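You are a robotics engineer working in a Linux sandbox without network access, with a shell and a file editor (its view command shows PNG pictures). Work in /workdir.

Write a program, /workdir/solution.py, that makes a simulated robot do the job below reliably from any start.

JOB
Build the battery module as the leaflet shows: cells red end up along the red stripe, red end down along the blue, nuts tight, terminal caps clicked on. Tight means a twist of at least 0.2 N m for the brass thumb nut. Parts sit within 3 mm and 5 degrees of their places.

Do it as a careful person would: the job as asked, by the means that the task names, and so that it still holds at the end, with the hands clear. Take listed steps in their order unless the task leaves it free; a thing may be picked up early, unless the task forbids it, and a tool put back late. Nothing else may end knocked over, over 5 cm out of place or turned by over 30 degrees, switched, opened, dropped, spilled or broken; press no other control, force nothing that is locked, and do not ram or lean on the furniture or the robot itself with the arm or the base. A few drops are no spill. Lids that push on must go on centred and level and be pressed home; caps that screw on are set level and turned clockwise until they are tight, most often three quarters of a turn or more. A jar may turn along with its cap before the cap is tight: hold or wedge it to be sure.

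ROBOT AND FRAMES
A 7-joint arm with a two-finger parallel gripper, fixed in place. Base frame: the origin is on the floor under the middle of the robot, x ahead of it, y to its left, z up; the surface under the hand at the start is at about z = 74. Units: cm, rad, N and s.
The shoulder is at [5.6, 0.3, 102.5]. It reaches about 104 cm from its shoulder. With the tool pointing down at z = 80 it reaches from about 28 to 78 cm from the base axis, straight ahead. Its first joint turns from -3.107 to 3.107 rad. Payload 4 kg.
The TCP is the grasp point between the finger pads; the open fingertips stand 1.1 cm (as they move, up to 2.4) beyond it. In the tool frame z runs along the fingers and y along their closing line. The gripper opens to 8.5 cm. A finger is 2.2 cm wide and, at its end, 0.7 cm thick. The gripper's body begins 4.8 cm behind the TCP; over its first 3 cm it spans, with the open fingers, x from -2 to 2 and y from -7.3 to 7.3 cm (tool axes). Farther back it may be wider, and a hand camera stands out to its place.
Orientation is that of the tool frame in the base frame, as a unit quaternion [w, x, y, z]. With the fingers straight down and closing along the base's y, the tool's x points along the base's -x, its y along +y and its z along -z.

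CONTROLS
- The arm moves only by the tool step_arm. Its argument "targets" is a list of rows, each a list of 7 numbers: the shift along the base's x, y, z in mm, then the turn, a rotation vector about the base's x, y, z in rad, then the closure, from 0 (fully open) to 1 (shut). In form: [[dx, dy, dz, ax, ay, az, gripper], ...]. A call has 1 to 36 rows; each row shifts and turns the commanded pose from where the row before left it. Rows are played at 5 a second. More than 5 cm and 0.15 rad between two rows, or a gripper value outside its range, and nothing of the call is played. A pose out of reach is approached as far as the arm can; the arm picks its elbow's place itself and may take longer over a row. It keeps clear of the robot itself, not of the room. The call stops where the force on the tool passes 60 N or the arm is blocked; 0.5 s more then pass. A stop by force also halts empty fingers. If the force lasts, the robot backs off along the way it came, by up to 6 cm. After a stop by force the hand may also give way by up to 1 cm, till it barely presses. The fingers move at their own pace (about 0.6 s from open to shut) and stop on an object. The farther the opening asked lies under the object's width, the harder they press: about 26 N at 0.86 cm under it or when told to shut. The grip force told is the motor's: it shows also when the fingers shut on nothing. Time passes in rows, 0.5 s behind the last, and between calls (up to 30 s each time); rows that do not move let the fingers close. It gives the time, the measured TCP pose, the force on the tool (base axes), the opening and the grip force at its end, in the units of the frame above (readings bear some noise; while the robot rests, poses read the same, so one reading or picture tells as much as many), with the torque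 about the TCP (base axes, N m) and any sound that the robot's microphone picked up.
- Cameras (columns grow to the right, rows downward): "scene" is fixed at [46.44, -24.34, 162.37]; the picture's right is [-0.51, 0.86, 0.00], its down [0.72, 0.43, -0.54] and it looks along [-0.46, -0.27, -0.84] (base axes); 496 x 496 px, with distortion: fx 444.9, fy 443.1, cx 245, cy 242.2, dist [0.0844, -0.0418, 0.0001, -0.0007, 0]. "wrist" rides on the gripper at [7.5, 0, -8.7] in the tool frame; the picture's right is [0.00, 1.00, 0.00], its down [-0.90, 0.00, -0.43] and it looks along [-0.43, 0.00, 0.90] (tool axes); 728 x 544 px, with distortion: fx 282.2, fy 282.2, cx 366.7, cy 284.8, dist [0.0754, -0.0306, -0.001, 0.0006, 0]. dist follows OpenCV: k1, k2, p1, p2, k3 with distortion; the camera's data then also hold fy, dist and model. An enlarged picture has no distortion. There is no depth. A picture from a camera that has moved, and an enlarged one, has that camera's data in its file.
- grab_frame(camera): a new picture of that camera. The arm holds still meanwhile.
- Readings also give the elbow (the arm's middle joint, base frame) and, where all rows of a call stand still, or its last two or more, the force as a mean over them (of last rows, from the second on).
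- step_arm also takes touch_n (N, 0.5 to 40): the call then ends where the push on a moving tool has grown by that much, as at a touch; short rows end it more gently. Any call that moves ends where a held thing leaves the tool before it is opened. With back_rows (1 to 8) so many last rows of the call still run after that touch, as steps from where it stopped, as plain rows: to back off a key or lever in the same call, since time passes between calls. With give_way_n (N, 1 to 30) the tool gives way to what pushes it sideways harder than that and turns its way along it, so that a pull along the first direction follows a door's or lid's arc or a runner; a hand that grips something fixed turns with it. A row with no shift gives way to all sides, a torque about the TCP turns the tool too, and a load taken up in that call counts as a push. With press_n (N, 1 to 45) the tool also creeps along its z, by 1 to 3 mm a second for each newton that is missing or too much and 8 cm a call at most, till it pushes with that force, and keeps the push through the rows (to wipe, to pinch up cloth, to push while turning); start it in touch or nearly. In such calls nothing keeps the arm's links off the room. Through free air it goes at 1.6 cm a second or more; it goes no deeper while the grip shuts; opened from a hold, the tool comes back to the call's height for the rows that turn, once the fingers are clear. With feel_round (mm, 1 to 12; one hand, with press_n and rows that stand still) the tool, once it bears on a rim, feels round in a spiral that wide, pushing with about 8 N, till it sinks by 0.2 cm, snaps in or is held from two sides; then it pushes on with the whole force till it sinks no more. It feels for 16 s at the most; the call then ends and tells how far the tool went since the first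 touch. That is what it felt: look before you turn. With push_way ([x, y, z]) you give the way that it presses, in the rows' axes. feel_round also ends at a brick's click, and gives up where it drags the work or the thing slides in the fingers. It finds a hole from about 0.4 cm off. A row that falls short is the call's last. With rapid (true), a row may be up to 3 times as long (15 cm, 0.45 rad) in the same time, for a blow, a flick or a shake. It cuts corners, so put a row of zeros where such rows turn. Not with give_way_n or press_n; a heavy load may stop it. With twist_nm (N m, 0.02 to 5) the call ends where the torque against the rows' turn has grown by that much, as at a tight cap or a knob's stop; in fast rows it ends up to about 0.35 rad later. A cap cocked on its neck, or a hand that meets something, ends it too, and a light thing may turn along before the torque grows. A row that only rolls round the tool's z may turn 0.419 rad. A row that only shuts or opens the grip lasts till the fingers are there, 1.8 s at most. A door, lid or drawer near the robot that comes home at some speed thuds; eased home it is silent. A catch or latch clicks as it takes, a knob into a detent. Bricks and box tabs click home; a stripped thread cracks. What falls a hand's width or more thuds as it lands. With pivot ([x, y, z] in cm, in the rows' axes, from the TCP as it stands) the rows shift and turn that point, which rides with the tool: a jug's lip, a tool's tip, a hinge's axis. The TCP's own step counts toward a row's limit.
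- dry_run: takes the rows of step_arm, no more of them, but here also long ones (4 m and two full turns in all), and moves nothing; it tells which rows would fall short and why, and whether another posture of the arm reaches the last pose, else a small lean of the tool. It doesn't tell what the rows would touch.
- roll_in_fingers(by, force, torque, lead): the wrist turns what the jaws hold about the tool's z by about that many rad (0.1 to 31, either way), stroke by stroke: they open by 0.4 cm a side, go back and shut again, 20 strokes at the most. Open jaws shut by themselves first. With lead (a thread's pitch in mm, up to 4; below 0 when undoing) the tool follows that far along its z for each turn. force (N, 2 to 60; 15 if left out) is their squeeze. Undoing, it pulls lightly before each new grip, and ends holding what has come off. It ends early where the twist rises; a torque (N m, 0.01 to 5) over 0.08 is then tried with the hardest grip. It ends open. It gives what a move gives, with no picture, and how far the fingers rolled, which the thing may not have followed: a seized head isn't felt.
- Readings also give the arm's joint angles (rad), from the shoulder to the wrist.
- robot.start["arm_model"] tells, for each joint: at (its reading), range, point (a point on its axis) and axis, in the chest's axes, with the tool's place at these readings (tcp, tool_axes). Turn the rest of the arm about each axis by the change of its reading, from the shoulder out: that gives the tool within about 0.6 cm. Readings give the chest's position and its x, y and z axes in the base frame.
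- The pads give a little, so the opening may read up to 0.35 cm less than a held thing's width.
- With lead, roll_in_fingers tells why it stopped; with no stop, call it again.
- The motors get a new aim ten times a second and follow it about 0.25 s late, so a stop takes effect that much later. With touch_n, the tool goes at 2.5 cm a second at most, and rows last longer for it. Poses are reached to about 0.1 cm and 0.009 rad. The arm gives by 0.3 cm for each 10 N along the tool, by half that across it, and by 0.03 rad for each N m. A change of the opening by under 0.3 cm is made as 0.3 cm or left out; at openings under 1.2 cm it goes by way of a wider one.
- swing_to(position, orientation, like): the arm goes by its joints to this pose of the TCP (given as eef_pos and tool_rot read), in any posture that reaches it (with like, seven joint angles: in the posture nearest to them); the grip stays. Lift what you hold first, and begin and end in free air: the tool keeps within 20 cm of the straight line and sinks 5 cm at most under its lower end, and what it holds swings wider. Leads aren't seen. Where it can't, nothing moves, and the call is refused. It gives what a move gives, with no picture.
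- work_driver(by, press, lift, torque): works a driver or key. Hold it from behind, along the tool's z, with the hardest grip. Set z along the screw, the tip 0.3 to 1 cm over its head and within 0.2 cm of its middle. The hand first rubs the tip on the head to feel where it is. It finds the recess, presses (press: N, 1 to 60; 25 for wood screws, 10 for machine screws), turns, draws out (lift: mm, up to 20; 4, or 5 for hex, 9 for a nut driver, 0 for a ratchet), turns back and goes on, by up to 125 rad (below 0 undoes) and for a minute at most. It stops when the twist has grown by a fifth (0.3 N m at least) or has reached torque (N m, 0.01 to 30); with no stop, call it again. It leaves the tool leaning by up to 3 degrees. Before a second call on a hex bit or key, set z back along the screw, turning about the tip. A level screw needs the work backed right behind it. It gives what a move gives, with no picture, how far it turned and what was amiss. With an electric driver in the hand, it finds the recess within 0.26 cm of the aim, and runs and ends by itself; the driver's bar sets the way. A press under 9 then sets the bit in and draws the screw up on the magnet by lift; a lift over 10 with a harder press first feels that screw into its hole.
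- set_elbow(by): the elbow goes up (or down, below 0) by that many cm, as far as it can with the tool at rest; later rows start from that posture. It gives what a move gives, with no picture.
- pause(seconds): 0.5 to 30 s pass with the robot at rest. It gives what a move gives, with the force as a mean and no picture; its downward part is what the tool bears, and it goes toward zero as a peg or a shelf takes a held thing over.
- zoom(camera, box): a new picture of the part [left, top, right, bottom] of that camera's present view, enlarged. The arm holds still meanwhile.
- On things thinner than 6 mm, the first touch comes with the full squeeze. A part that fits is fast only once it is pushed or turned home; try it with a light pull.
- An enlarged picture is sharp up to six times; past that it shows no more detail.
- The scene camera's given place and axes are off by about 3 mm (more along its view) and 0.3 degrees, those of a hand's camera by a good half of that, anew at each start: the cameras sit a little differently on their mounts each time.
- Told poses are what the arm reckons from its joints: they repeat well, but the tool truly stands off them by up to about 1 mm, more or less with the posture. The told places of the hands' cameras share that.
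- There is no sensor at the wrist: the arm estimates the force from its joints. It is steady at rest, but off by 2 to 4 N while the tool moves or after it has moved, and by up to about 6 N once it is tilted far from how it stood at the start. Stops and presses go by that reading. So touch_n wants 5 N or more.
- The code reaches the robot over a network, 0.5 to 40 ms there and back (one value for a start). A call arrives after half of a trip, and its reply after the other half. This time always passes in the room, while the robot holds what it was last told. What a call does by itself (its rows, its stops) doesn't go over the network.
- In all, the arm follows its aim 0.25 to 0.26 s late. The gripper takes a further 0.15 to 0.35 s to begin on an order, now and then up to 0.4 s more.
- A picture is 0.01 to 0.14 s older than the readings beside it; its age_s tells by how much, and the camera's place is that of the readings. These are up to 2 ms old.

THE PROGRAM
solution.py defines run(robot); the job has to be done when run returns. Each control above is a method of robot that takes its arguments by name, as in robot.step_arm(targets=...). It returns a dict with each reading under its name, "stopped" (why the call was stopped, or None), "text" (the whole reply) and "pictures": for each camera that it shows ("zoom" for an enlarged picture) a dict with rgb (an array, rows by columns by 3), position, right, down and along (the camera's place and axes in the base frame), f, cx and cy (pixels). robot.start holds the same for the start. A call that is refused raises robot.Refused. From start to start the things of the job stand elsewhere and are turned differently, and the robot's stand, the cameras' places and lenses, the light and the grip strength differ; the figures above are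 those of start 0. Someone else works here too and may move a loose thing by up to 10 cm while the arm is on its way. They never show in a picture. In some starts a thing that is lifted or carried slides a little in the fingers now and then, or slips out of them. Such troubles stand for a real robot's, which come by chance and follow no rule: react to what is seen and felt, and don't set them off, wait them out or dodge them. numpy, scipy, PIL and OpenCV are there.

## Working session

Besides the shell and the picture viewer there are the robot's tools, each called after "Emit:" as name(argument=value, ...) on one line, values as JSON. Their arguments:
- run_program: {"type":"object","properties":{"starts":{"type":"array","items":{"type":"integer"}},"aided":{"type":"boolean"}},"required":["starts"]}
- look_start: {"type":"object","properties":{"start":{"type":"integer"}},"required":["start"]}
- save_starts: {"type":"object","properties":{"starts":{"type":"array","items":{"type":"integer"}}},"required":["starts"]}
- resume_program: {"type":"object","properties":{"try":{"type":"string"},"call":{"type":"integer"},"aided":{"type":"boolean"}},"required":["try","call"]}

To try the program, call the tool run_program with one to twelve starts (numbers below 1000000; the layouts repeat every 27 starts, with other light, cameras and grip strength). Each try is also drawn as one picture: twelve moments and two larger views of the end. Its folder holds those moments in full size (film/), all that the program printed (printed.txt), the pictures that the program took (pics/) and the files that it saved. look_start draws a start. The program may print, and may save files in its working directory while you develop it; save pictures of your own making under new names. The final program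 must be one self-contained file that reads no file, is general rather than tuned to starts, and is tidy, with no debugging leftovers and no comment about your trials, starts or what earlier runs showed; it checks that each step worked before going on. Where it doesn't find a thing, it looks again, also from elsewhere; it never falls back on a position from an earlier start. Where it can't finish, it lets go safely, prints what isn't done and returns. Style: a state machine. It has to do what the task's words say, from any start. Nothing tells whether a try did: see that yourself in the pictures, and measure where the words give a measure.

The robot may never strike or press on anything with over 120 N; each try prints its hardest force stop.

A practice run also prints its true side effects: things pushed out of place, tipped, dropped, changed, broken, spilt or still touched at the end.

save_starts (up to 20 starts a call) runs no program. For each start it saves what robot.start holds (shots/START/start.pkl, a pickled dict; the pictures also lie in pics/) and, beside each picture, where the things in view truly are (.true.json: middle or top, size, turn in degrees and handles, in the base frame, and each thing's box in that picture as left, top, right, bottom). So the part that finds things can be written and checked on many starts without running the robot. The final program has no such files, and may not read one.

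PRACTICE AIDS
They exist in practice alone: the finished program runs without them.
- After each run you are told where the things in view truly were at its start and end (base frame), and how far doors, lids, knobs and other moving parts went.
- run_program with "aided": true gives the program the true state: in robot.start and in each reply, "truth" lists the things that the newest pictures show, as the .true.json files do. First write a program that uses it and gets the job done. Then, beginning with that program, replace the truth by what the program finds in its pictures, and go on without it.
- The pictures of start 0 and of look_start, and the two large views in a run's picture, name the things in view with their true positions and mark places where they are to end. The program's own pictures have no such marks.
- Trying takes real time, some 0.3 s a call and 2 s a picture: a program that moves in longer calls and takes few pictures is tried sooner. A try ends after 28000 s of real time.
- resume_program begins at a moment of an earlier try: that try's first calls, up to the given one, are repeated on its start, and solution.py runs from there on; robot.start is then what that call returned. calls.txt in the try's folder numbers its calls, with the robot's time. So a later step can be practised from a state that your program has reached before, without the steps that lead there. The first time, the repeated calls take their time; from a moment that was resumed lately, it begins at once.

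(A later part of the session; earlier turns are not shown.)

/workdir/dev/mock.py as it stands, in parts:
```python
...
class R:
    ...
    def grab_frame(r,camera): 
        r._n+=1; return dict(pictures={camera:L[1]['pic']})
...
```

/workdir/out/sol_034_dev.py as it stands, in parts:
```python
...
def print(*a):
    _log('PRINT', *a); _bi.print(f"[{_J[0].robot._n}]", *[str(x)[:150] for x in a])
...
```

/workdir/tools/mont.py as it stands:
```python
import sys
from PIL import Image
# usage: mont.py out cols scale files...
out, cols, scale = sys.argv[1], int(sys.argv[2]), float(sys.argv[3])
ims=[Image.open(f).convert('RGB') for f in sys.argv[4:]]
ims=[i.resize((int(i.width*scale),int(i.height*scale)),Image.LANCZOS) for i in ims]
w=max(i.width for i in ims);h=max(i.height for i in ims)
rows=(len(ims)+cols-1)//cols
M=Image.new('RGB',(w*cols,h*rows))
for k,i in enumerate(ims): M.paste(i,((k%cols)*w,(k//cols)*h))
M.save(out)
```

Emit:
run_program(starts=[431,432,433,434,435,436,437,438,439,440,441,442])

```text
start 431: the program ran to its end; ended at 1156 s after 467 calls; force stops 0; side effects: none; picture: runs/035_start431/film.png
truly, at the start (base frame, cm): module base middle [55.8, -50.3, 79.0], turned -121.0 degrees; cooling plate middle [32.5, -36.8, 75.3], turned -159.0 degrees; upper cell frame middle [39.7, -65.7, 76.8], turned 68.0 degrees; clamp plate middle [46.4, -73.2, 75.6], turned -128.0 degrees; round battery cell middle [67.5, -25.9, 77.6], turned -123.0 degrees; round battery cell middle [65.6, -29.0, 77.6], turned -123.0 degrees; round battery cell middle [63.6, -32.0, 77.6], turned -123.0 degrees; round battery cell middle [61.7, -35.0, 77.6], turned -123.0 degrees; round battery cell middle [71.5, -28.5, 77.6], turned -123.0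 degrees; round battery cell middle [69.6, -31.6, 77.6], turned -123.0 degrees; round battery cell middle [67.7, -34.6, 77.6], turned -123.0 degrees; round battery cell middle [65.7, -37.6, 77.6], turned -123.0 degrees; nickel bus bar middle [37.9, -53.0, 75.3], turned 35.0 degrees; copper bus bar middle [24.7, -64.7, 75.3], turned -148.0 degrees; red terminal cap middle [23.5, -43.9, 74.8], turned 82.0 degrees; black terminal cap middle [46.6, -44.8, 74.8], turned -155.0 degrees
truly, at the end (base frame, cm): module base middle [51.6, -46.5, 79.0], turned -139.0 degrees; upper cell frame middle [51.6, -46.5, 82.6], turned 42.0 degrees; clamp plate middle [51.6, -46.5, 82.7], turned 42.0 degrees; round battery cell middle [49.5, -46.0, 78.7], turned -139.0 degrees; round battery cell middle [51.4, -44.3, 78.7], turned -109.0 degrees; round battery cell middle [49.9, -50.4, 78.7], turned -108.0 degrees; round battery cell middle [47.5, -47.8, 78.7], turned -107.0 degrees; round battery cell middle [53.7, -47.0, 78.7], turned -109.0 degrees; round battery cell middle [55.7, -45.3, 78.7], turned 114.0 degrees; round battery cell middle [53.3, -42.6, 78.7], turned -78.0 degrees; round battery cell middle [51.8, -48.7, 78.7], turned -109.0 degrees; nickel bus bar middle [50.4, -45.2, 83.3], turned -138.0 degrees; copper bus bar middle [52.8, -47.8, 83.3], turned -138.0 degrees; red terminal cap middle [48.5, -46.9, 84.4], turned -177.0 degrees; black terminal cap middle [54.8, -46.1, 84.3], turned -159.0 degrees; brass thumb nut middle [57.3, -41.5, 83.8], turned -50.0 degrees
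The module is built.

start 432: the program ran to its end; ended at 1092 s after 436 calls; force stops 0; side effects: none; picture: runs/035_start432/film.png
truly, at the start (base frame, cm): module base middle [4.5, -67.5, 79.0], turned 171.0 degrees; cooling plate middle [6.6, -32.9, 75.3], turned 136.0 degrees; upper cell frame middle [-28.4, -57.6, 76.6], turned 14.0 degrees; clamp plate middle [-22.8, -67.8, 75.6], turned -170.0 degrees; round battery cell middle [32.5, -59.8, 77.6], turned -163.0 degrees; round battery cell middle [29.1, -60.8, 77.6], turned -163.0 degrees; round battery cell middle [25.7, -61.9, 77.6], turned -163.0 degrees; round battery cell middle [20.0, -48.4, 77.2], turned -67.0 degrees; round battery cell middle [33.9, -64.4, 77.6], turned -163.0 degrees; round battery cell middle [30.5, -65.4, 77.6], turned -163.0 degrees; round battery cell middle [27.0, -66.5, 77.6], turned -163.0 degrees; round battery cell middle [23.6, -67.5, 77.6], turned -163.0 degrees; nickel bus bar middle [-1.5, -41.9, 75.3], turned 6.0 degrees; copper bus bar middle [-12.9, -54.7, 75.3], turned -89.0 degrees; red terminal cap middle [-15.7, -29.3, 74.8], turned 151.0 degrees; black terminal cap middle [7.9, -51.7, 74.8], turned 145.0 degrees
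truly, at the end (base frame, cm): module base middle [6.7, -64.9, 79.0], turned 171.0 degrees; upper cell frame middle [6.7, -64.9, 82.6], turned -9.0 degrees; clamp plate middle [6.7, -64.9, 82.7], turned -9.0 degrees; round battery cell middle [3.2, -62.5, 78.7], turned -175.0 degrees; round battery cell middle [5.7, -62.9, 78.7], turned -129.0 degrees; round battery cell middle [2.6, -66.0, 78.7], turned -160.0 degrees; round battery cell middle [10.3, -67.3, 78.7], turned -69.0 degrees; round battery cell middle [7.7, -66.9, 78.7], turned -160.0 degrees; round battery cell middle [10.9, -63.8, 78.7], turned -145.0 degrees; round battery cell middle [8.3, -63.4, 78.7], turned -175.0 degrees; round battery cell middle [5.1, -66.5, 78.7], turned -160.0 degrees; nickel bus bar middle [7.0, -63.2, 83.3], turned 171.0 degrees; copper bus bar middle [6.4, -66.7, 83.3], turned 171.0 degrees; red terminal cap middle [4.5, -62.7, 84.4], turned -143.0 degrees; black terminal cap middle [9.0, -67.1, 84.3], turned 120.0 degrees; brass thumb nut middle [-0.8, -63.7, 83.8], turned 84.0 degrees
The module is built.

start 433: the program ran to its end; ended at 1121 s after 425 calls; force stops 0; side effects: none; picture: runs/035_start433/film.png
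truly, at the start (base frame, cm): module base middle [63.0, -4.3, 79.0], turned -86.0 degrees; cooling plate middle [49.1, 7.6, 75.3], turned 74.0 degrees; upper cell frame middle [44.0, -29.5, 75.6], turned -96.0 degrees; clamp plate middle [75.1, -30.7, 75.6], turned -102.0 degrees; round battery cell middle [60.9, 21.4, 77.6], turned -98.0 degrees; round battery cell middle [60.4, 17.8, 77.6], turned -98.0 degrees; round battery cell middle [59.9, 14.3, 77.6], turned -98.0 degrees; round battery cell middle [46.8, -6.3, 77.2], turned -51.0 degrees; round battery cell middle [65.6, 20.7, 77.6], turned -98.0 degrees; round battery cell middle [65.1, 17.2, 77.6], turned -98.0 degrees; round battery cell middle [64.6, 13.6, 77.6], turned -98.0 degrees; round battery cell middle [64.1, 10.0, 77.6], turned -98.0 degrees; nickel bus bar middle [56.9, -30.5, 75.3], turned -100.0 degrees; copper bus bar middle [74.1, -9.7, 75.3], turned 74.0 degrees; red terminal cap middle [57.7, -20.9, 74.8], turned 175.0 degrees; black terminal cap middle [49.5, -16.0, 74.8], turned -107.0 degrees
truly, at the end (base frame, cm): module base middle [63.0, -4.3, 79.0], turned -87.0 degrees; upper cell frame middle [62.9, -4.3, 82.6], turned -86.0 degrees; clamp plate middle [63.0, -4.3, 82.7], turned -87.0 degrees; round battery cell middle [60.9, -0.5, 78.7], turned -102.0 degrees; round battery cell middle [61.1, -3.1, 78.7], turned -147.0 degrees; round battery cell middle [64.7, -2.9, 78.7], turned -119.0 degrees; round battery cell middle [65.0, -8.1, 78.7], turned 6.0 degrees; round battery cell middle [64.8, -5.4, 78.7], turned -116.0 degrees; round battery cell middle [61.4, -8.3, 78.7], turned -147.0 degrees; round battery cell middle [61.3, -5.7, 78.7], turned -77.0 degrees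; round battery cell middle [64.5, -0.3, 78.7], turned -101.0 degrees; nickel bus bar middle [61.1, -4.4, 83.3], turned -86.0 degrees; copper bus bar middle [64.7, -4.1, 83.3], turned -86.0 degrees; red terminal cap middle [61.3, -7.0, 84.3], turned -91.0 degrees; black terminal cap middle [64.6, -1.5, 84.3], turned -58.0 degrees; brass thumb nut middle [63.4, -11.9, 83.8], turned 114.0 degrees
Setback in take: stopped in row 5: the held thing left the tool; the commanded pose is now the measured one
The module is built.

start 434: the program ran to its end; ended at 1246 s after 480 calls; force stops 0; side effects: none; picture: runs/035_start434/film.png
truly, at the start (base frame, cm): module base middle [45.2, -59.0, 79.0], turned 153.0 degrees; cooling plate middle [62.1, -39.8, 75.3], turned -14.0 degrees; upper cell frame middle [30.0, -70.1, 76.8], turned -143.0 degrees; clamp plate middle [35.7, -77.7, 75.6], turned -143.0 degrees; round battery cell middle [55.5, -21.6, 77.6], turned -116.0 degrees; round battery cell middle [53.9, -24.9, 77.6], turned -116.0 degrees; round battery cell middle [52.4, -28.1, 77.6], turned -116.0 degrees; round battery cell middle [28.2, -39.8, 77.2], turned 66.0 degrees; round battery cell middle [59.8, -23.7, 77.6], turned -116.0 degrees; round battery cell middle [58.3, -27.0, 77.6], turned -116.0 degrees; round battery cell middle [56.7, -30.2, 77.6], turned -116.0 degrees; round battery cell middle [55.2, -33.5, 77.6], turned -116.0 degrees; nickel bus bar middle [21.9, -33.9, 75.3], turned 173.0 degrees; copper bus bar middle [24.5, -58.3, 75.3], turned -152.0 degrees; red terminal cap middle [11.3, -73.7, 74.8], turned -152.0 degrees; black terminal cap middle [33.1, -45.9, 74.8], turned -116.0 degrees
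truly, at the end (base frame, cm): module base middle [42.6, -52.9, 79.0], turned -176.0 degrees; cooling plate middle [42.6, -52.9, 78.9], turned 4.0 degrees; upper cell frame middle [42.6, -52.9, 82.6], turned -176.0 degrees; clamp plate middle [42.6, -52.9, 82.7], turned 4.0 degrees; round battery cell middle [43.7, -51.0, 78.7], turned -161.0 degrees; round battery cell middle [46.4, -50.8, 78.7], turned -115.0 degrees; round battery cell middle [44.1, -54.6, 78.7], turned -144.0 degrees; round battery cell middle [46.6, -54.4, 78.7], turned -119.0 degrees; round battery cell middle [41.5, -54.8, 78.7], turned -143.0 degrees; round battery cell middle [41.2, -51.2, 78.7], turned 51.0 degrees; round battery cell middle [38.6, -51.4, 78.7], turned -161.0 degrees; round battery cell middle [38.8, -55.0, 78.7], turned -161.0 degrees; nickel bus bar middle [42.5, -51.1, 83.3], turned -175.0 degrees; copper bus bar middle [42.8, -54.7, 83.3], turned -176.0 degrees; red terminal cap middle [39.9, -51.3, 84.4], turned -118.0 degrees; black terminal cap middle [45.3, -54.5, 84.3], turned -93.0 degrees
Setback in take: stopped in row 5: the held thing left the tool; the commanded pose is now the measured one
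Setback in take: stopped in row 5: the held thing left the tool; the commanded pose is now the measured one
The module is built.

start 435: the program ran to its end; ended at 1098 s after 418 calls; force stops 0; side effects: none; picture: runs/035_start435/film.png
truly, at the start (base frame, cm): module base middle [48.4, -46.5, 79.0], turned 42.0 degrees; cooling plate middle [58.0, -50.6, 75.3], turned 35.0 degrees; upper cell frame middle [11.0, -51.8, 75.6], turned -46.0 degrees; clamp plate middle [32.8, -73.7, 75.6], turned -143.0 degrees; round battery cell middle [69.3, -27.3, 77.6], turned -120.0 degrees; round battery cell middle [67.5, -30.4, 77.6], turned -120.0 degrees; round battery cell middle [65.7, -33.5, 77.6], turned -120.0 degrees; round battery cell middle [46.8, -26.3, 77.2], turned -150.0 degrees; round battery cell middle [73.4, -29.7, 77.6], turned -120.0 degrees; round battery cell middle [71.6, -32.8, 77.6], turned -120.0 degrees; round battery cell middle [69.8, -35.9, 77.6], turned -120.0 degrees; round battery cell middle [68.0, -39.0, 77.6], turned -120.0 degrees; nickel bus bar middle [25.2, -36.7, 75.3], turned 49.0 degrees; copper bus bar middle [28.0, -44.5, 75.3], turned 35.0 degrees; red terminal cap middle [34.8, -46.4, 74.8], turned 60.0 degrees; black terminal cap middle [40.4, -42.5, 74.8], turned -79.0 degrees
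truly, at the end (base frame, cm): module base middle [48.4, -46.5, 79.0], turned 42.0 degrees; upper cell frame middle [48.4, -46.5, 82.6], turned -138.0 degrees; clamp plate middle [48.4, -46.5, 82.7], turned 42.0 degrees; round battery cell middle [46.7, -50.4, 78.7], turned -124.0 degrees; round battery cell middle [48.7, -48.7, 78.7], turned -78.0 degrees; round battery cell middle [44.3, -47.7, 78.7], turned -109.0 degrees; round battery cell middle [50.1, -42.6, 78.7], turned 8.0 degrees; round battery cell middle [48.2, -44.3, 78.7], turned -94.0 degrees; round battery cell middle [46.3, -46.0, 78.7], turned -94.0 degrees; copper bus bar middle [47.2, -45.2, 83.3], turned 42.0 degrees; red terminal cap middle [51.6, -46.2, 84.4], turned 117.0 degrees; black terminal cap middle [45.3, -46.9, 84.3], turned -37.0 degrees; brass thumb nut middle [54.1, -41.4, 83.8], turned 101.0 degrees; brass thumb nut middle [42.8, -51.5, 83.8], turned 13.0 degrees; battery module leaflet middle [71.3, -62.7, 87.3], turned -130.0 degrees; graded cell holder middle [68.7, -33.2, 75.2], turned -121.0 degrees
Setback in set_down: stopped in row 10: the held thing left the tool; the commanded pose is now the measured one
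The module is built.

start 436: the program ran to its end; ended at 1248 s after 435 calls; force stops 0; side effects: none; picture: runs/035_start436/film.png
truly, at the start (base frame, cm): module base middle [41.5, -53.8, 79.0], turned 48.0 degrees; cooling plate middle [15.5, -50.4, 75.3], turned 36.0 degrees; upper cell frame middle [24.4, -70.3, 76.8], turned 43.0 degrees; clamp plate middle [31.0, -76.0, 75.6], turned -130.0 degrees; round battery cell middle [67.8, -31.2, 77.6], turned -158.0 degrees; round battery cell middle [64.4, -32.6, 77.6], turned -158.0 degrees; round battery cell middle [61.1, -33.9, 77.6], turned -158.0 degrees; round battery cell middle [41.1, -27.1, 77.2], turned -16.0 degrees; round battery cell middle [69.6, -35.7, 77.6], turned -158.0 degrees; round battery cell middle [66.2, -37.0, 77.6], turned -158.0 degrees; round battery cell middle [62.9, -38.4, 77.6], turned -158.0 degrees; round battery cell middle [59.5, -39.7, 77.6], turned -158.0 degrees; nickel bus bar middle [25.7, -41.3, 75.3], turned 24.0 degrees; copper bus bar middle [13.1, -60.4, 75.3], turned 141.0 degrees; red terminal cap middle [23.0, -58.6, 74.8], turned -127.0 degrees; black terminal cap middle [28.0, -52.0, 74.8], turned -5.0 degrees
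truly, at the end (base frame, cm): module base middle [41.5, -53.8, 79.0], turned 48.0 degrees; upper cell frame middle [41.5, -53.9, 82.6], turned 48.0 degrees; clamp plate middle [41.5, -53.9, 82.7], turned -132.0 degrees; round battery cell middle [41.0, -51.7, 78.7], turned -162.0 degrees; round battery cell middle [37.6, -55.5, 78.7], turned -124.0 degrees; round battery cell middle [39.3, -53.6, 78.7], turned 78.0 degrees; round battery cell middle [40.3, -57.9, 78.7], turned 123.0 degrees; round battery cell middle [42.8, -49.7, 78.7], turned -144.0 degrees; copper bus bar middle [40.2, -52.7, 83.3], turned 48.0 degrees; red terminal cap middle [44.6, -53.1, 84.4], turned -64.0 degrees; black terminal cap middle [38.4, -54.6, 84.3], turned 44.0 degrees; brass thumb nut middle [36.4, -59.5, 83.8], turned 37.0 degrees; brass thumb nut middle [46.6, -48.2, 83.8], turned 62.0 degrees; battery module leaflet middle [57.7, -74.3, 87.3], turned -141.0 degrees; plate rest middle [27.1, -72.7, 74.6], turned -130.0 degrees; graded cell holder middle [63.6, -35.5, 75.2], turned -158.0 degrees
Setback in take: the part is not between the fingers
The module is built.

start 437: the program ran to its end; ended at 1170 s after 446 calls; force stops 0; side effects: none; picture: runs/035_start437/film.png
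truly, at the start (base frame, cm): module base middle [66.7, -9.9, 79.0], turned -171.0 degrees; cooling plate middle [70.8, 22.3, 75.3], turned -63.0 degrees; upper cell frame middle [64.3, -36.2, 76.8], turned -82.0 degrees; clamp plate middle [74.2, -35.0, 75.6], turned -99.0 degrees; round battery cell middle [63.4, 12.6, 77.6], turned -106.0 degrees; round battery cell middle [62.4, 9.2, 77.6], turned -106.0 degrees; round battery cell middle [61.5, 5.7, 77.6], turned -106.0 degrees; round battery cell middle [42.0, 12.4, 77.2], turned -74.0 degrees; round battery cell middle [68.1, 11.3, 77.6], turned -106.0 degrees; round battery cell middle [67.1, 7.8, 77.6], turned -106.0 degrees; round battery cell middle [66.1, 4.4, 77.6], turned -106.0 degrees; round battery cell middle [65.1, 0.9, 77.6], turned -106.0 degrees; nickel bus bar middle [45.5, -17.8, 75.3], turned 9.0 degrees; copper bus bar middle [53.8, -29.1, 75.3], turned -96.0 degrees; red terminal cap middle [43.2, -26.0, 74.8], turned -162.0 degrees; black terminal cap middle [49.8, -4.8, 74.8], turned -86.0 degrees
truly, at the end (base frame, cm): module base middle [66.6, -9.9, 79.0], turned -171.0 degrees; upper cell frame middle [66.6, -9.9, 82.6], turned -171.0 degrees; clamp plate middle [66.6, -9.8, 82.7], turned 9.0 degrees; round battery cell middle [68.2, -11.4, 78.7], turned -138.0 degrees; round battery cell middle [70.8, -11.0, 78.7], turned 174.0 degrees; round battery cell middle [65.6, -11.8, 78.7], turned -141.0 degrees; round battery cell middle [63.1, -12.3, 78.7], turned -171.0 degrees; nickel bus bar middle [66.4, -8.1, 83.3], turned -171.0 degrees; copper bus bar middle [66.9, -11.6, 83.3], turned -171.0 degrees; red terminal cap middle [63.8, -8.5, 84.3], turned -78.0 degrees;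 black terminal cap middle [69.5, -11.2, 84.3], turned -107.0 degrees; brass thumb nut middle [59.1, -11.1, 83.8], turned -90.0 degrees; brass thumb nut middle [74.1, -8.6, 83.8], turned 147.0 degrees; graded cell holder middle [64.3, 6.8, 75.2], turned -106.0 degrees; battery module leaflet middle [93.2, -0.3, 87.3], turned -91.0 degrees; plate rest middle [69.3, -34.2, 74.6], turned -99.0 degrees
Setback in take: stopped in row 5: the held thing left the tool; the commanded pose is now the measured one
Setback in take: stopped in row 4: the held thing left the tool; the commanded pose is now the measured one
The module is built.

start 438: the program ran to its end; ended at 1073 s after 420 calls; force stops 0; side effects: none; picture: runs/035_start438/film.png
truly, at the start (base frame, cm): module base middle [53.1, -47.5, 79.0], turned 55.0 degrees; cooling plate middle [42.9, -22.8, 75.3], turned -144.0 degrees; upper cell frame middle [34.3, -63.3, 76.8], turned -139.0 degrees; clamp plate middle [40.5, -70.5, 75.6], turned -139.0 degrees; round battery cell middle [63.0, -21.6, 77.6], turned -132.0 degrees; round battery cell middle [60.6, -24.2, 77.6], turned -132.0 degrees; round battery cell middle [58.2, -26.9, 77.6], turned -132.0 degrees; round battery cell middle [49.5, -27.9, 77.2], turned 4.0 degrees; round battery cell middle [66.6, -24.8, 77.6], turned -132.0 degrees; round battery cell middle [64.2, -27.4, 77.6], turned -132.0 degrees; round battery cell middle [61.8, -30.1, 77.6], turned -132.0 degrees; round battery cell middle [59.4, -32.8, 77.6], turned -132.0 degrees; nickel bus bar middle [29.4, -37.2, 75.3], turned 69.0 degrees; copper bus bar middle [25.2, -55.7, 75.3], turned 165.0 degrees; red terminal cap middle [37.0, -44.9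, 74.8], turned -152.0 degrees; black terminal cap middle [38.1, -38.0, 74.8], turned -32.0 degrees
truly, at the end (base frame, cm): module base middle [52.1, -46.4, 79.0], turned 55.0 degrees; cooling plate middle [52.1, -46.5, 78.9], turned 55.0 degrees; upper cell frame middle [52.2, -46.5, 82.6], turned -125.0 degrees; clamp plate middle [52.1, -46.5, 82.7], turned -125.0 degrees; round battery cell middle [51.4, -50.7, 78.7], turned 175.0 degrees; round battery cell middle [49.9, -46.5, 78.7], turned -155.0 degrees; round battery cell middle [48.4, -48.6, 78.7], turned -158.0 degrees; round battery cell middle [51.4, -44.4, 78.7], turned -155.0 degrees; round battery cell middle [52.9, -42.2, 78.7], turned -125.0 degrees; copper bus bar middle [50.7, -45.4, 83.3], turned 55.0 degrees; red terminal cap middle [55.1, -45.4, 84.4], turned -96.0 degrees; black terminal cap middle [49.2, -47.6, 84.3], turned -21.0 degrees; brass thumb nut middle [56.5, -40.2, 83.8], turned -65.0 degrees; brass thumb nut middle [47.8, -52.7, 83.8], turned 79.0 degrees; plate rest middle [37.2, -66.6, 74.6], turned -139.0 degrees; graded cell holder middle [61.2, -27.2, 75.2], turned -132.0 degrees
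The module is built.

start 439: the program ran to its end; ended at 1139 s after 430 calls; force stops 0; side effects: none; picture: runs/035_start439/film.png
truly, at the start (base frame, cm): module base middle [65.3, -14.6, 79.0], turned -161.0 degrees; cooling plate middle [54.9, 7.7, 75.3], turned 89.0 degrees; upper cell frame middle [59.8, -40.8, 76.6], turned 55.0 degrees; clamp plate middle [72.2, -36.3, 75.6], turned -86.0 degrees; round battery cell middle [64.4, 22.2, 77.6], turned -114.0 degrees; round battery cell middle [63.0, 18.9, 77.6], turned -114.0 degrees; round battery cell middle [61.5, 15.6, 77.6], turned -114.0 degrees; round battery cell middle [50.2, 10.7, 77.2], turned 38.0 degrees; round battery cell middle [68.8, 20.2, 77.6], turned -114.0 degrees; round battery cell middle [67.4, 16.9, 77.6], turned -114.0 degrees; round battery cell middle [65.9, 13.6, 77.6], turned -114.0 degrees; round battery cell middle [64.4, 10.4, 77.6], turned -114.0 degrees; nickel bus bar middle [43.0, -44.1, 75.3], turned 47.0 degrees; copper bus bar middle [44.2, -5.1, 75.3], turned -67.0 degrees; red terminal cap middle [60.8, -26.7, 74.8], turned -97.0 degrees; black terminal cap middle [41.2, -13.4, 74.8], turned 153.0 degrees
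truly, at the end (base frame, cm): module base middle [65.3, -14.7, 79.0], turned -161.0 degrees; upper cell frame middle [65.3, -14.6, 82.6], turned 19.0 degrees; clamp plate middle [65.3, -14.6, 82.7], turned 19.0 degrees; round battery cell middle [67.1, -15.9, 78.7], turned -162.0 degrees; round battery cell middle [62.2, -17.6, 78.7], turned -161.0 degrees; round battery cell middle [69.6, -15.1, 78.7], turned 155.0 degrees; round battery cell middle [64.7, -16.8, 78.7], turned -161.0 degrees; nickel bus bar middle [64.7, -12.9, 83.3], turned -161.0 degrees; copper bus bar middle [65.9, -16.3, 83.3], turned -161.0 degrees; red terminal cap middle [62.3, -13.8, 84.4], turned -33.0 degrees; black terminal cap middle [68.4, -15.5, 84.3], turned 157.0 degrees; brass thumb nut middle [58.1, -17.1, 83.8], turned 2.0 degrees; brass thumb nut middle [72.5, -12.2, 83.8], turned 109.0 degrees; battery module leaflet middle [91.7, -5.7, 87.3], turned -93.0 degrees; plate rest middle [67.2, -36.6, 74.6], turned -86.0 degrees; graded cell holder middle [64.4, 16.3, 75.2], turned -114.0 degrees
Setback in bring: stopped in row 1: the held thing left the tool; the commanded pose is now the measured one
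The module is built.

start 440: the program ran to its end; ended at 1133 s after 423 calls; force stops 0; side effects: none; picture: runs/035_start440/film.png
truly, at the start (base frame, cm): module base middle [53.2, -12.2, 79.0], turned 74.0 degrees; cooling plate middle [78.1, -37.0, 75.3], turned 42.0 degrees; upper cell frame middle [47.4, -49.9, 75.6], turned 109.0 degrees; clamp plate middle [37.6, -65.4, 75.6], turned -138.0 degrees; round battery cell middle [62.6, -24.7, 77.6], turned -131.0 degrees; round battery cell middle [60.2, -27.4, 77.6], turned -131.0 degrees; round battery cell middle [57.9, -30.1, 77.6], turned -131.0 degrees; round battery cell middle [60.5, -42.8, 77.2], turned 77.0 degrees; round battery cell middle [66.2, -27.8, 77.6], turned -131.0 degrees; round battery cell middle [63.9, -30.6, 77.6], turned -131.0 degrees; round battery cell middle [61.5, -33.3, 77.6], turned -131.0 degrees; round battery cell middle [59.1, -36.0, 77.6], turned -131.0 degrees; nickel bus bar middle [33.9, -36.9, 75.3], turned 134.0 degrees; copper bus bar middle [46.4, -33.8, 75.3], turned 47.0 degrees; red terminal cap middle [22.5, -50.2, 74.8], turned 148.0 degrees; black terminal cap middle [41.3, -48.1, 74.8], turned -116.0 degrees
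truly, at the end (base frame, cm): module base middle [53.2, -12.1, 79.0], turned 74.0 degrees; upper cell frame middle [53.2, -12.2, 82.6], turned 75.0 degrees; clamp plate middle [53.2, -12.2, 82.7], turned 74.0 degrees; round battery cell middle [53.9, -16.4, 78.7], turned -106.0 degrees; nickel bus bar middle [54.9, -12.7, 83.3], turned 75.0 degrees; copper bus bar middle [51.5, -11.7, 83.3], turned 75.0 degrees; red terminal cap middle [55.6, -10.2, 84.3], turned -92.0 degrees; black terminal cap middle [50.8, -14.2, 84.3], turned -101.0 degrees; brass thumb nut middle [55.2, -4.8, 83.8], turned 174.0 degrees; brass thumb nut middle [51.1, -19.5, 83.8], turned -77.0 degrees; graded cell holder middle [60.8, -30.3, 75.2], turned -131.0 degrees
Setback in take: the part is not between the fingers
The module is built.

start 441: the program ran to its end; ended at 1077 s after 408 calls; force stops 0; side effects: none; picture: runs/035_start441/film.png
truly, at the start (base frame, cm): module base middle [0.2, -62.3, 79.0], turned 144.0 degrees; cooling plate middle [23.9, -67.1, 75.3], turned -6.0 degrees; upper cell frame middle [-27.2, -53.1, 75.6], turned 130.0 degrees; clamp plate middle [-21.6, -70.4, 75.6], turned -177.0 degrees; round battery cell middle [26.4, -54.2, 77.6], turned -180.0 degrees; round battery cell middle [19.6, -43.3, 77.2], turned -55.0 degrees; round battery cell middle [19.2, -54.3, 77.6], turned -180.0 degrees; round battery cell middle [-0.6, -40.0, 77.2], turned -83.0 degrees; round battery cell middle [26.4, -59.0, 77.6], turned -180.0 degrees; round battery cell middle [22.8, -59.0, 77.6], turned -180.0 degrees; round battery cell middle [19.2, -59.1, 77.6], turned -180.0 degrees; round battery cell middle [15.6, -59.1, 77.6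], turned -180.0 degrees; nickel bus bar middle [5.6, -34.7, 75.3], turned -17.0 degrees; copper bus bar middle [-1.9, -49.7, 75.3], turned 178.0 degrees; red terminal cap middle [-14.9, -33.3, 74.8], turned -73.0 degrees; black terminal cap middle [-28.9, -41.4, 74.8], turned -74.0 degrees
truly, at the end (base frame, cm): module base middle [0.2, -62.3, 79.0], turned 144.0 degrees; cooling plate middle [0.2, -62.3, 78.9], turned -36.0 degrees; upper cell frame middle [0.2, -62.3, 82.6], turned 144.0 degrees; clamp plate middle [0.2, -62.3, 82.7], turned -36.0 degrees; round battery cell middle [0.2, -60.1, 78.7], turned -172.0 degrees; round battery cell middle [2.3, -66.0, 78.7], turned -125.0 degrees; round battery cell middle [-4.0, -61.4, 78.7], turned -157.0 degrees; round battery cell middle [-1.9, -58.5, 78.7], turned -74.0 degrees; round battery cell middle [0.2, -64.5, 78.7], turned 174.0 degrees; round battery cell middle [2.3, -61.6, 78.7], turned 143.0 degrees; round battery cell middle [4.4, -63.1, 78.7], turned -172.0 degrees; round battery cell middle [-1.9, -63.0, 78.7], turned 143.0 degrees; nickel bus bar middle [1.3, -60.9, 83.3], turned 144.0 degrees; copper bus bar middle [-0.8, -63.8, 83.3], turned 144.0 degrees; red terminal cap middle [-0.8, -59.3, 84.4], turned -35.0 degrees; black terminal cap middle [1.3, -65.3, 84.3], turned -64.0 degrees
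The module is built.

start 442: the program ran to its end; ended at 1132 s after 464 calls; force stops 0; side effects: none; picture: runs/035_start442/film.png
truly, at the start (base frame, cm): module base middle [44.0, -60.0, 79.0], turned 78.0 degrees; cooling plate middle [73.6, -37.4, 75.3], turned 124.0 degrees; upper cell frame middle [18.6, -72.9, 76.3], turned -113.0 degrees; clamp plate middle [30.6, -82.7, 75.6], turned -126.0 degrees; round battery cell middle [61.0, -37.6, 77.6], turned -156.0 degrees; round battery cell middle [57.7, -39.1, 77.6], turned -156.0 degrees; round battery cell middle [54.4, -40.6, 77.6], turned -156.0 degrees; round battery cell middle [35.7, -40.0, 77.2], turned -180.0 degrees; round battery cell middle [62.9, -42.0, 77.6], turned -156.0 degrees; round battery cell middle [59.7, -43.4, 77.6], turned -156.0 degrees; round battery cell middle [56.4, -44.9, 77.6], turned -156.0 degrees; round battery cell middle [53.1, -46.4, 77.6], turned -156.0 degrees; nickel bus bar middle [3.8, -67.5, 75.3], turned 0.0 degrees; copper bus bar middle [8.9, -56.4, 75.3], turned -173.0 degrees; red terminal cap middle [21.9, -42.1, 74.8], turned -29.0 degrees; black terminal cap middle [36.4, -45.8, 74.8], turned -147.0 degrees
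truly, at the end (base frame, cm): module base middle [38.8, -53.8, 79.0], turned 52.0 degrees; upper cell frame middle [38.8, -53.8, 82.6], turned -129.0 degrees; clamp plate middle [38.8, -53.9, 82.7], turned -128.0 degrees; round battery cell middle [37.8, -58.0, 78.7], turned 172.0 degrees; copper bus bar middle [37.4, -52.7, 83.3], turned 51.0 degrees; red terminal cap middle [41.9, -53.0, 84.4], turned 67.0 degrees; black terminal cap middle [35.8, -54.8, 84.3], turned -99.0 degrees; brass thumb nut middle [43.5, -47.9, 83.8], turned -129.0 degrees; brass thumb nut middle [34.1, -59.8, 83.8], turned 175.0 degrees; graded cell holder middle [57.0, -42.0, 75.2], turned -156.0 degrees; plate rest middle [26.6, -79.7, 74.6], turned -126.0 degrees; battery module leaflet middle [64.6, -73.0, 87.3], turned -138.0 degrees
Setback in insert: stopped in row 1: the arm was blocked; the commanded pose is now the measured one
Setback in recover: stopped in row 1: the arm was blocked; the commanded pose is now the measured one
Setback in recover: stopped in row 1: the arm was blocked; the commanded pose is now the measured one
Setback in recover: stopped in row 1: the arm was blocked; the commanded pose is now the measured one
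Setback in recover: stopped in row 1: the arm was blocked; the commanded pose is now the measured one
The module is built.
```

```bash
cd /workdir; ls runs/035_start442 runs/035_start442/film; ls runs/035_start442/pics | wc -l; awk '{printf "%s:%s:%s ", $1,$2,substr($4,1,4)}' runs/035_start442/calls.txt | fold -w 220
```

```text
runs/035_start442:
calls.txt
film
film.png
pics
printed.txt
solution.py

runs/035_start442/film:
00_0s.png
01_39s.png
02_64s.png
03_103s.png
04_153s.png
05_192s.png
06_281s.png
07_352s.png
08_487s.png
09_835s.png
10_999s.png
11_1132s.png
248
1:1.1:step 2:6.8:swin 3:7.5:step 4:7.6:grab 5:13.6:step 6:13.6:grab 7:20.3:step 8:20.3:grab 9:23.9:step 10:25.1:step 11:26.7:step 12:29.0:step 13:30.8:step 14:32.1:step 15:33.4:step 16:33.5:grab 17:35.7:step 18:35.7:grab
 19:35.9:zoom 20:39.1:step 21:39.1:grab 22:39.3:zoom 23:42.5:step 24:42.5:grab 25:42.7:zoom 26:47.0:step 27:47.0:grab 28:50.1:step 29:52.5:step 30:52.5:grab 31:53.9:step 32:55.1:step 33:58.9:step 34:58.9:grab 35:61.2:ste
p 36:64.2:step 37:64.2:zoom 38:65.0:step 39:67.7:step 40:69.0:step 41:70.2:step 42:72.1:step 43:72.2:grab 44:79.2:step 45:79.2:grab 46:82.8:step 47:85.1:step 48:85.2:grab 49:86.6:step 50:88.1:step 51:90.7:step 52:90.7:gr
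ab 53:93.2:step 54:96.5:step 55:96.5:zoom 56:97.5:step 57:101.4:step 58:102.7:step 59:103.9:step 60:105.6:step 61:105.6:grab 62:110.6:step 63:110.7:grab 64:114.4:step 65:116.7:step 66:116.8:grab 67:118.2:step 68:119.7:st
ep 69:122.3:step 70:122.3:grab 71:124.4:step 72:127.7:step 73:127.8:zoom 74:128.7:step 75:132.2:step 76:133.9:step 77:135.1:step 78:136.8:step 79:136.8:grab 80:144.1:step 81:144.2:grab 82:147.4:step 83:149.9:step 84:149.
9:grab 85:151.4:step 86:152.9:step 87:157.9:step 88:157.9:grab 89:159.9:step 90:163.3:step 91:163.3:zoom 92:164.2:step 93:167.7:step 94:169.8:step 95:171.0:step 96:172.7:step 97:172.8:grab 98:177.6:step 99:177.7:grab 100
:182.0:step 101:184.5:step 102:184.6:grab 103:186.0:step 104:187.5:step 105:192.3:step 106:192.3:grab 107:196.2:step 108:198.0:step 109:199.3:step 110:200.4:step 111:202.2:step 112:202.2:grab 113:211.1:step 114:211.2:gra
b 115:217.7:step 116:220.1:step 117:220.1:grab 118:221.5:step 119:223.1:step 120:227.8:step 121:227.9:grab 122:232.7:step 123:234.5:step 124:236.2:step 125:237.3:step 126:238.9:step 127:238.9:grab 128:246.5:step 129:246.
6:grab 130:250.0:step 131:252.3:step 132:252.3:grab 133:253.8:step 134:255.3:step 135:258.2:step 136:258.3:grab 137:260.6:step 138:263.9:step 139:264.0:zoom 140:264.9:step 141:265.6:step 142:266.3:step 143:269.9:step 144
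:271.6:step 145:272.7:step 146:274.7:step 147:274.7:grab 148:281.2:step 149:281.2:grab 150:284.2:step 151:286.6:step 152:286.6:grab 153:287.4:step 154:288.8:step 155:290.3:step 156:292.2:step 157:292.3:grab 158:294.6:ste
p 159:297.9:step 160:298.0:zoom 161:298.9:step 162:299.6:step 163:299.6:zoom 164:300.5:step 165:301.2:step 166:301.3:zoom 167:302.1:step 168:305.7:step 169:307.4:step 170:308.6:step 171:310.1:step 172:310.1:grab 173:316.
6:step 174:316.7:grab 175:320.2:step 176:322.5:step 177:322.6:grab 178:324.0:step 179:325.5:step 180:328.2:step 181:328.2:grab 182:330.4:step 183:333.7:step 184:333.7:zoom 185:334.6:step 186:338.2:step 187:339.9:step 188
:341.0:step 189:342.6:step 190:342.6:grab 191:347.7:step 192:347.8:grab 193:351.6:step 194:354.0:step 195:354.1:grab 196:355.5:step 197:357.0:step 198:359.6:step 199:359.6:grab 200:362.0:step 201:365.4:step 202:365.4:zoo
m 203:366.3:step 204:369.8:step 205:371.6:step 206:372.7:step 207:374.7:step 208:374.7:grab 209:379.1:step 210:379.1:grab 211:382.8:step 212:385.1:step 213:385.1:grab 214:386.5:step 215:388.1:step 216:390.6:step 217:390.
7:grab 218:393.1:step 219:396.4:step 220:396.4:zoom 221:397.4:step 222:400.9:step 223:402.5:step 224:403.6:step 225:405.5:step 226:405.6:grab 227:411.9:step 228:411.9:grab 229:414.9:step 230:417.4:step 231:417.5:grab 232
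:418.9:step 233:420.1:step 234:423.6:step 235:423.6:grab 236:425.8:step 237:426.8:step 238:426.8:zoom 239:427.8:step 240:428.5:step 241:429.3:step 242:430.0:step 243:434.5:step 244:436.3:step 245:437.2:step 246:438.9:ste
p 247:439.0:grab 248:443.9:step 249:443.9:grab 250:447.1:step 251:449.5:step 252:449.5:grab 253:450.9:step 254:452.1:step 255:457.5:step 256:457.5:grab 257:459.6:step 258:461.0:step 259:461.0:zoom 260:462.0:step 261:463.
7:step 262:464.8:step 263:465.8:step 264:467.5:step 265:467.5:grab 266:474.7:step 267:474.8:grab 268:477.6:step 269:480.1:step 270:480.1:grab 271:481.6:step 272:482.7:step 273:487.0:step 274:487.0:grab 275:488.9:step 276
:490.5:step 277:490.5:zoom 278:491.5:step 279:492.2:step 280:492.9:step 281:494.7:step 282:496.4:step 283:497.4:step 284:498.9:step 285:498.9:grab 286:503.4:step 287:503.4:grab 288:506.4:step 289:509.7:step 290:514.8:ste
p 291:515.6:step 292:516.7:step 293:518.0:step 294:518.1:grab 295:524.2:step 296:524.3:grab 297:526.2:step 298:528.7:step 299:528.7:grab 300:530.2:step 301:531.3:step 302:534.8:step 303:534.8:grab 304:536.2:step 305:537.
1:step 306:537.1:zoom 307:538.0:step 308:541.8:step 309:543.5:step 310:545.2:step 311:546.5:step 312:546.5:grab 313:549.9:step 314:550.0:grab 315:552.8:step 316:555.1:step 317:555.2:grab 318:556.6:step 319:557.7:step 320
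:564.9:step 321:564.9:grab 322:566.2:step 323:567.1:step 324:567.1:zoom 325:568.1:step 326:570.6:step 327:635.2:roll 328:690.3:roll 329:691.3:step 330:692.2:step 331:693.1:step 332:694.0:set_ 333:695.5:step 334:695.5:gra
b 335:698.4:step 336:698.4:grab 337:700.4:step 338:702.9:step 339:703.0:grab 340:704.9:step 341:706.0:step 342:709.2:step 343:709.2:grab 344:710.4:step 345:711.4:step 346:711.5:zoom 347:712.3:step 348:715.0:step 349:776.
5:roll 350:835.2:roll 351:836.2:step 352:837.1:step 353:839.6:step 354:840.5:set_ 355:842.0:step 356:842.0:grab 357:844.6:step 358:844.7:grab 359:846.3:step 360:848.2:step 361:848.2:grab 362:849.6:step 363:851.0:step 364
:921.5:roll 365:933.6:roll 366:934.5:step 367:935.5:step 368:936.3:set_ 369:937.8:step 370:937.9:grab 371:944.9:step 372:945.0:grab 373:947.0:step 374:948.9:step 375:948.9:grab 376:950.3:step 377:951.6:step 378:999.4:rol
l 379:1011.3:roll 380:1012.3:step 381:1013.2:step 382:1014.4:set_ 383:1015.9:step 384:1015.9:grab 385:1019.0:step 386:1019.0:grab 387:1021.1:step 388:1023.4:step 389:1023.4:grab 390:1024.8:step 391:1026.0:step 392:1030.9
:step 393:1030.9:grab 394:1032.4:step 395:1033.3:step 396:1033.3:zoom 397:1034.3:step 398:1037.2:step 399:1038.9:step 400:1039.9:step 401:1041.4:step 402:1041.4:grab 403:1044.4:step 404:1044.4:grab 405:1047.4:step 406:10
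50.0:step 407:1050.0:grab 408:1051.4:step 409:1052.5:step 410:1057.3:step 411:1057.4:grab 412:1058.5:step 413:1060.3:step 414:1060.4:zoom 415:1061.3:step 416:1062.0:step 417:1064.9:step 418:1065.7:step 419:1066.9:step 42
0:1067.6:step 421:1068.9:step 422:1069.6:step 423:1070.8:step 424:1071.5:step 425:1072.8:step 426:1073.5:step 427:1074.7:step 428:1075.5:step 429:1076.2:step 430:1076.9:step 431:1077.8:step 432:1082.6:step 433:1082.7:gra
b 434:1085.4:step 435:1087.1:step 436:1088.9:step 437:1090.8:step 438:1092.5:step 439:1092.5:grab 440:1096.4:step 441:1096.4:grab 442:1098.2:zoom 443:1105.2:step 444:1105.2:grab 445:1108.3:step 446:1108.4:grab 447:1110.5
:step 448:1113.0:step 449:1113.0:grab 450:1113.8:step 451:1115.3:step 452:1116.5:step 453:1119.8:step 454:1119.9:grab 455:1121.3:step 456:1122.2:step 457:1122.2:zoom 458:1123.2:step 459:1126.1:step 460:1127.8:step 461:11
28.9:step 462:1130.7:step 463:1130.7:grab 464:1132.3:step 
```

View /workdir/runs/035_start442/film.png

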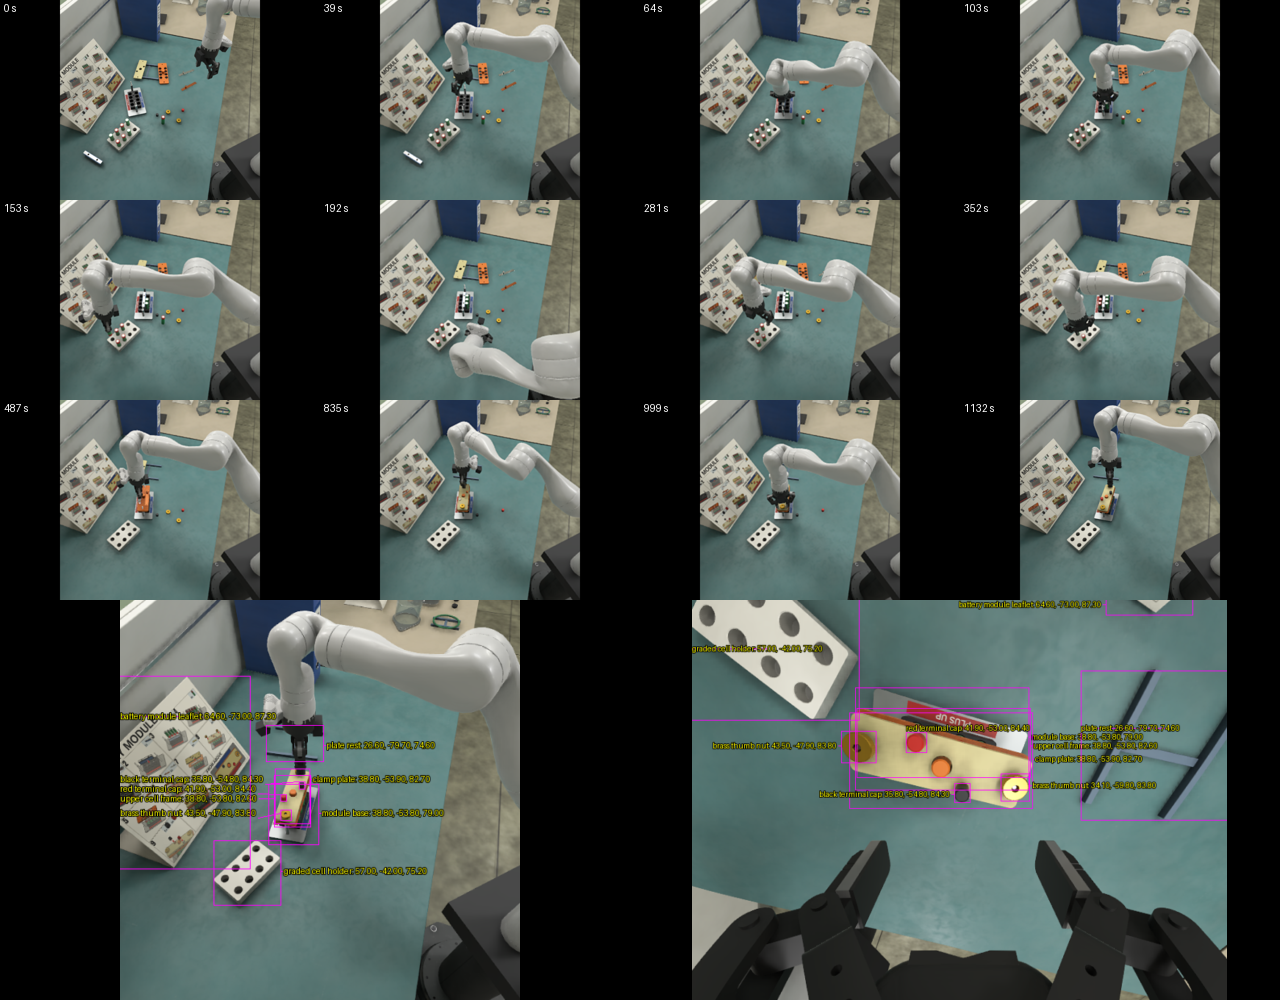

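```bash
cd /workdir && ls runs/035_start442/pics | tail -44 | tr '\n' ' '; fs=$(ls runs/035_start442/pics/*.png | tail -14 | head -9); python tools/mont.py out/m.png 3 0.75 $fs; echo $fs
```

```text
421_wrist.json 421_wrist.png 424_wrist.json 424_wrist.png 434_wrist.json 434_wrist.png 436_wrist.json 436_wrist.png 439_wrist.json 439_wrist.png 443_wrist.json 443_wrist.png 446_zoom.json 446_zoom.png 452_wrist.json 452_wrist.png 454_wrist.json 454_wrist.png 457_wrist.json 457_wrist.png 462_wrist.json 462_wrist.png 465_zoom.json 465_zoom.png 484_wrist.json 484_wrist.png 490_wrist.json 490_wrist.png 492_wrist.json 492_wrist.png 493_zoom.json 493_zoom.png 495_wrist.json 495_wrist.png 498_wrist.json 498_wrist.png 501_wrist.json 501_wrist.png 506_wrist.json 506_wrist.png 509_zoom.json 509_zoom.png 515_wrist.json 515_wrist.png runs/035_start442/pics/454_wrist.png runs/035_start442/pics/457_wrist.png runs/035_start442/pics/462_wrist.png runs/035_start442/pics/465_zoom.png runs/035_start442/pics/484_wrist.png runs/035_start442/pics/490_wrist.png runs/035_start442/pics/492_wrist.png runs/035_start442/pics/493_zoom.png runs/035_start442/pics/495_wrist.png
```

View /workdir/out/m.png

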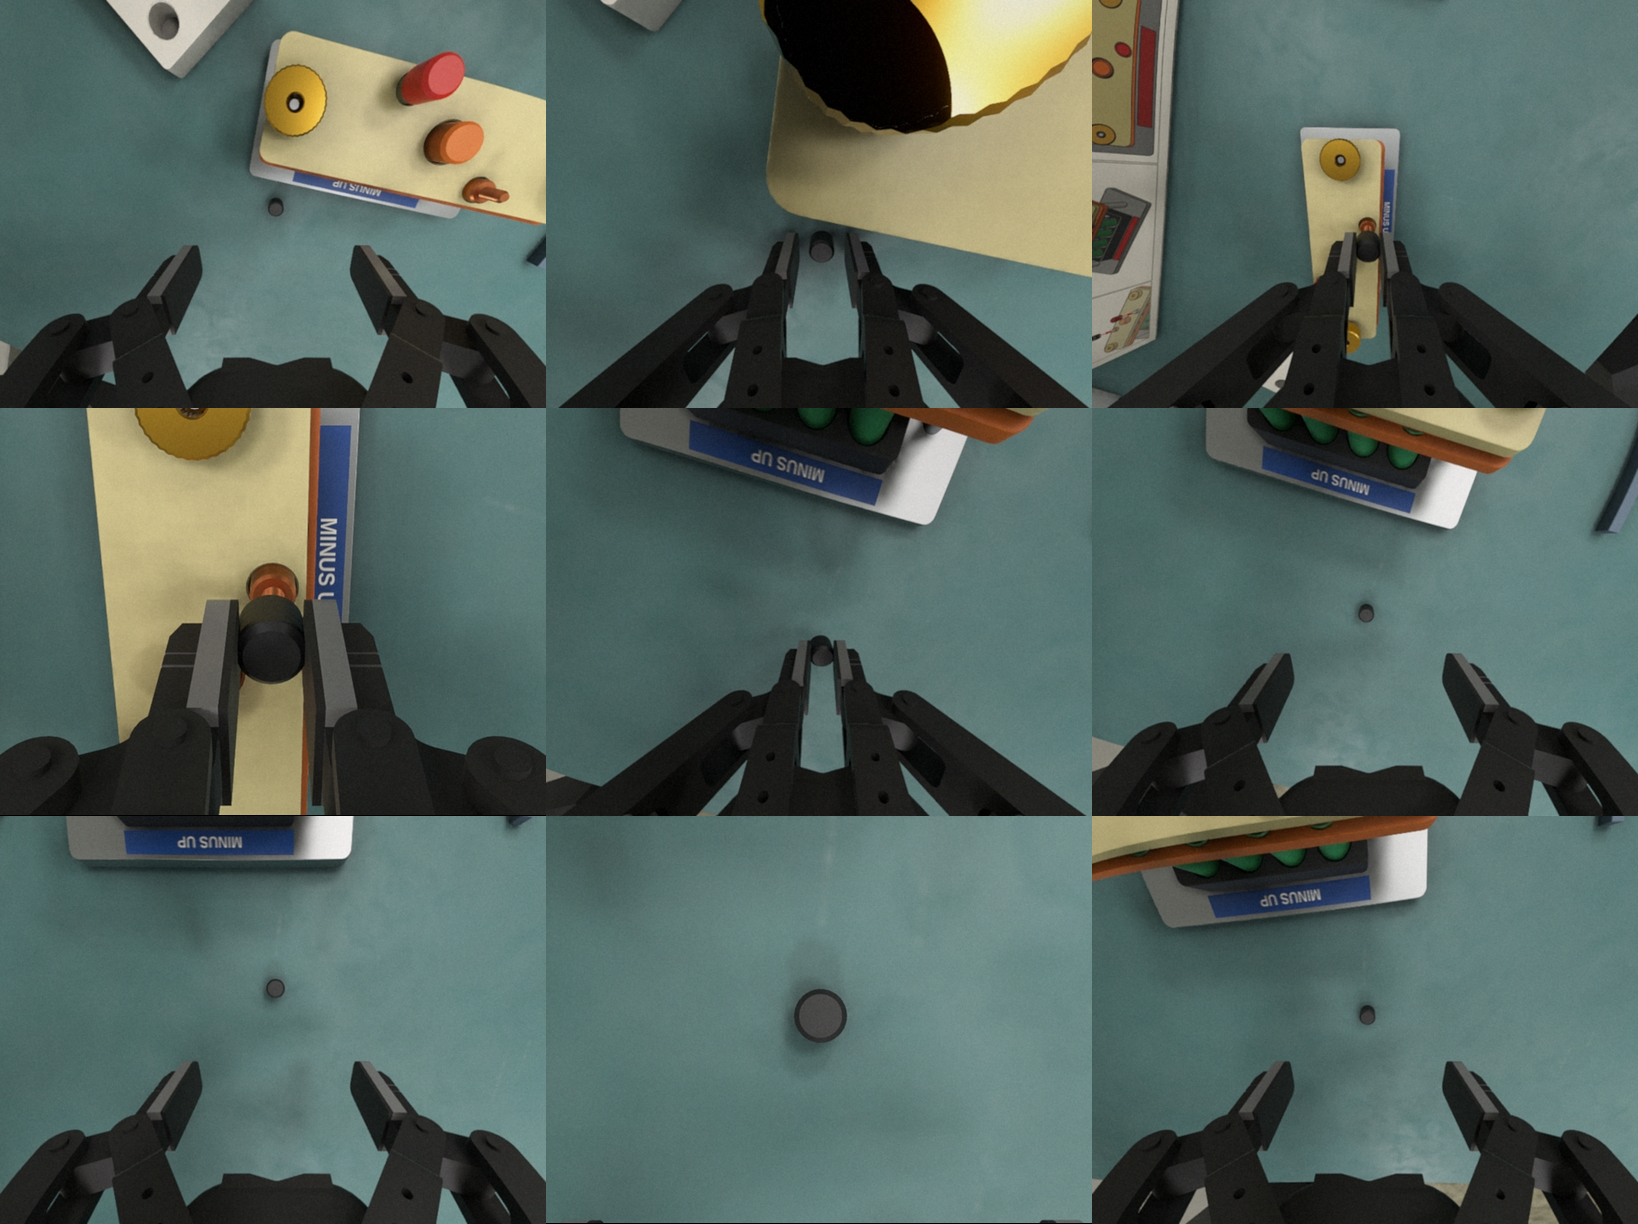

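```bash
cd /workdir && cp solution.py out/final_035.py && cat > solution.py <<'E'
def run(robot):
    print(robot.start['text'])
    print(robot.grab_frame(camera='wrist')['text'][:300])
    robot.grab_frame(camera='scene')
E
```

```text
(no output)
```

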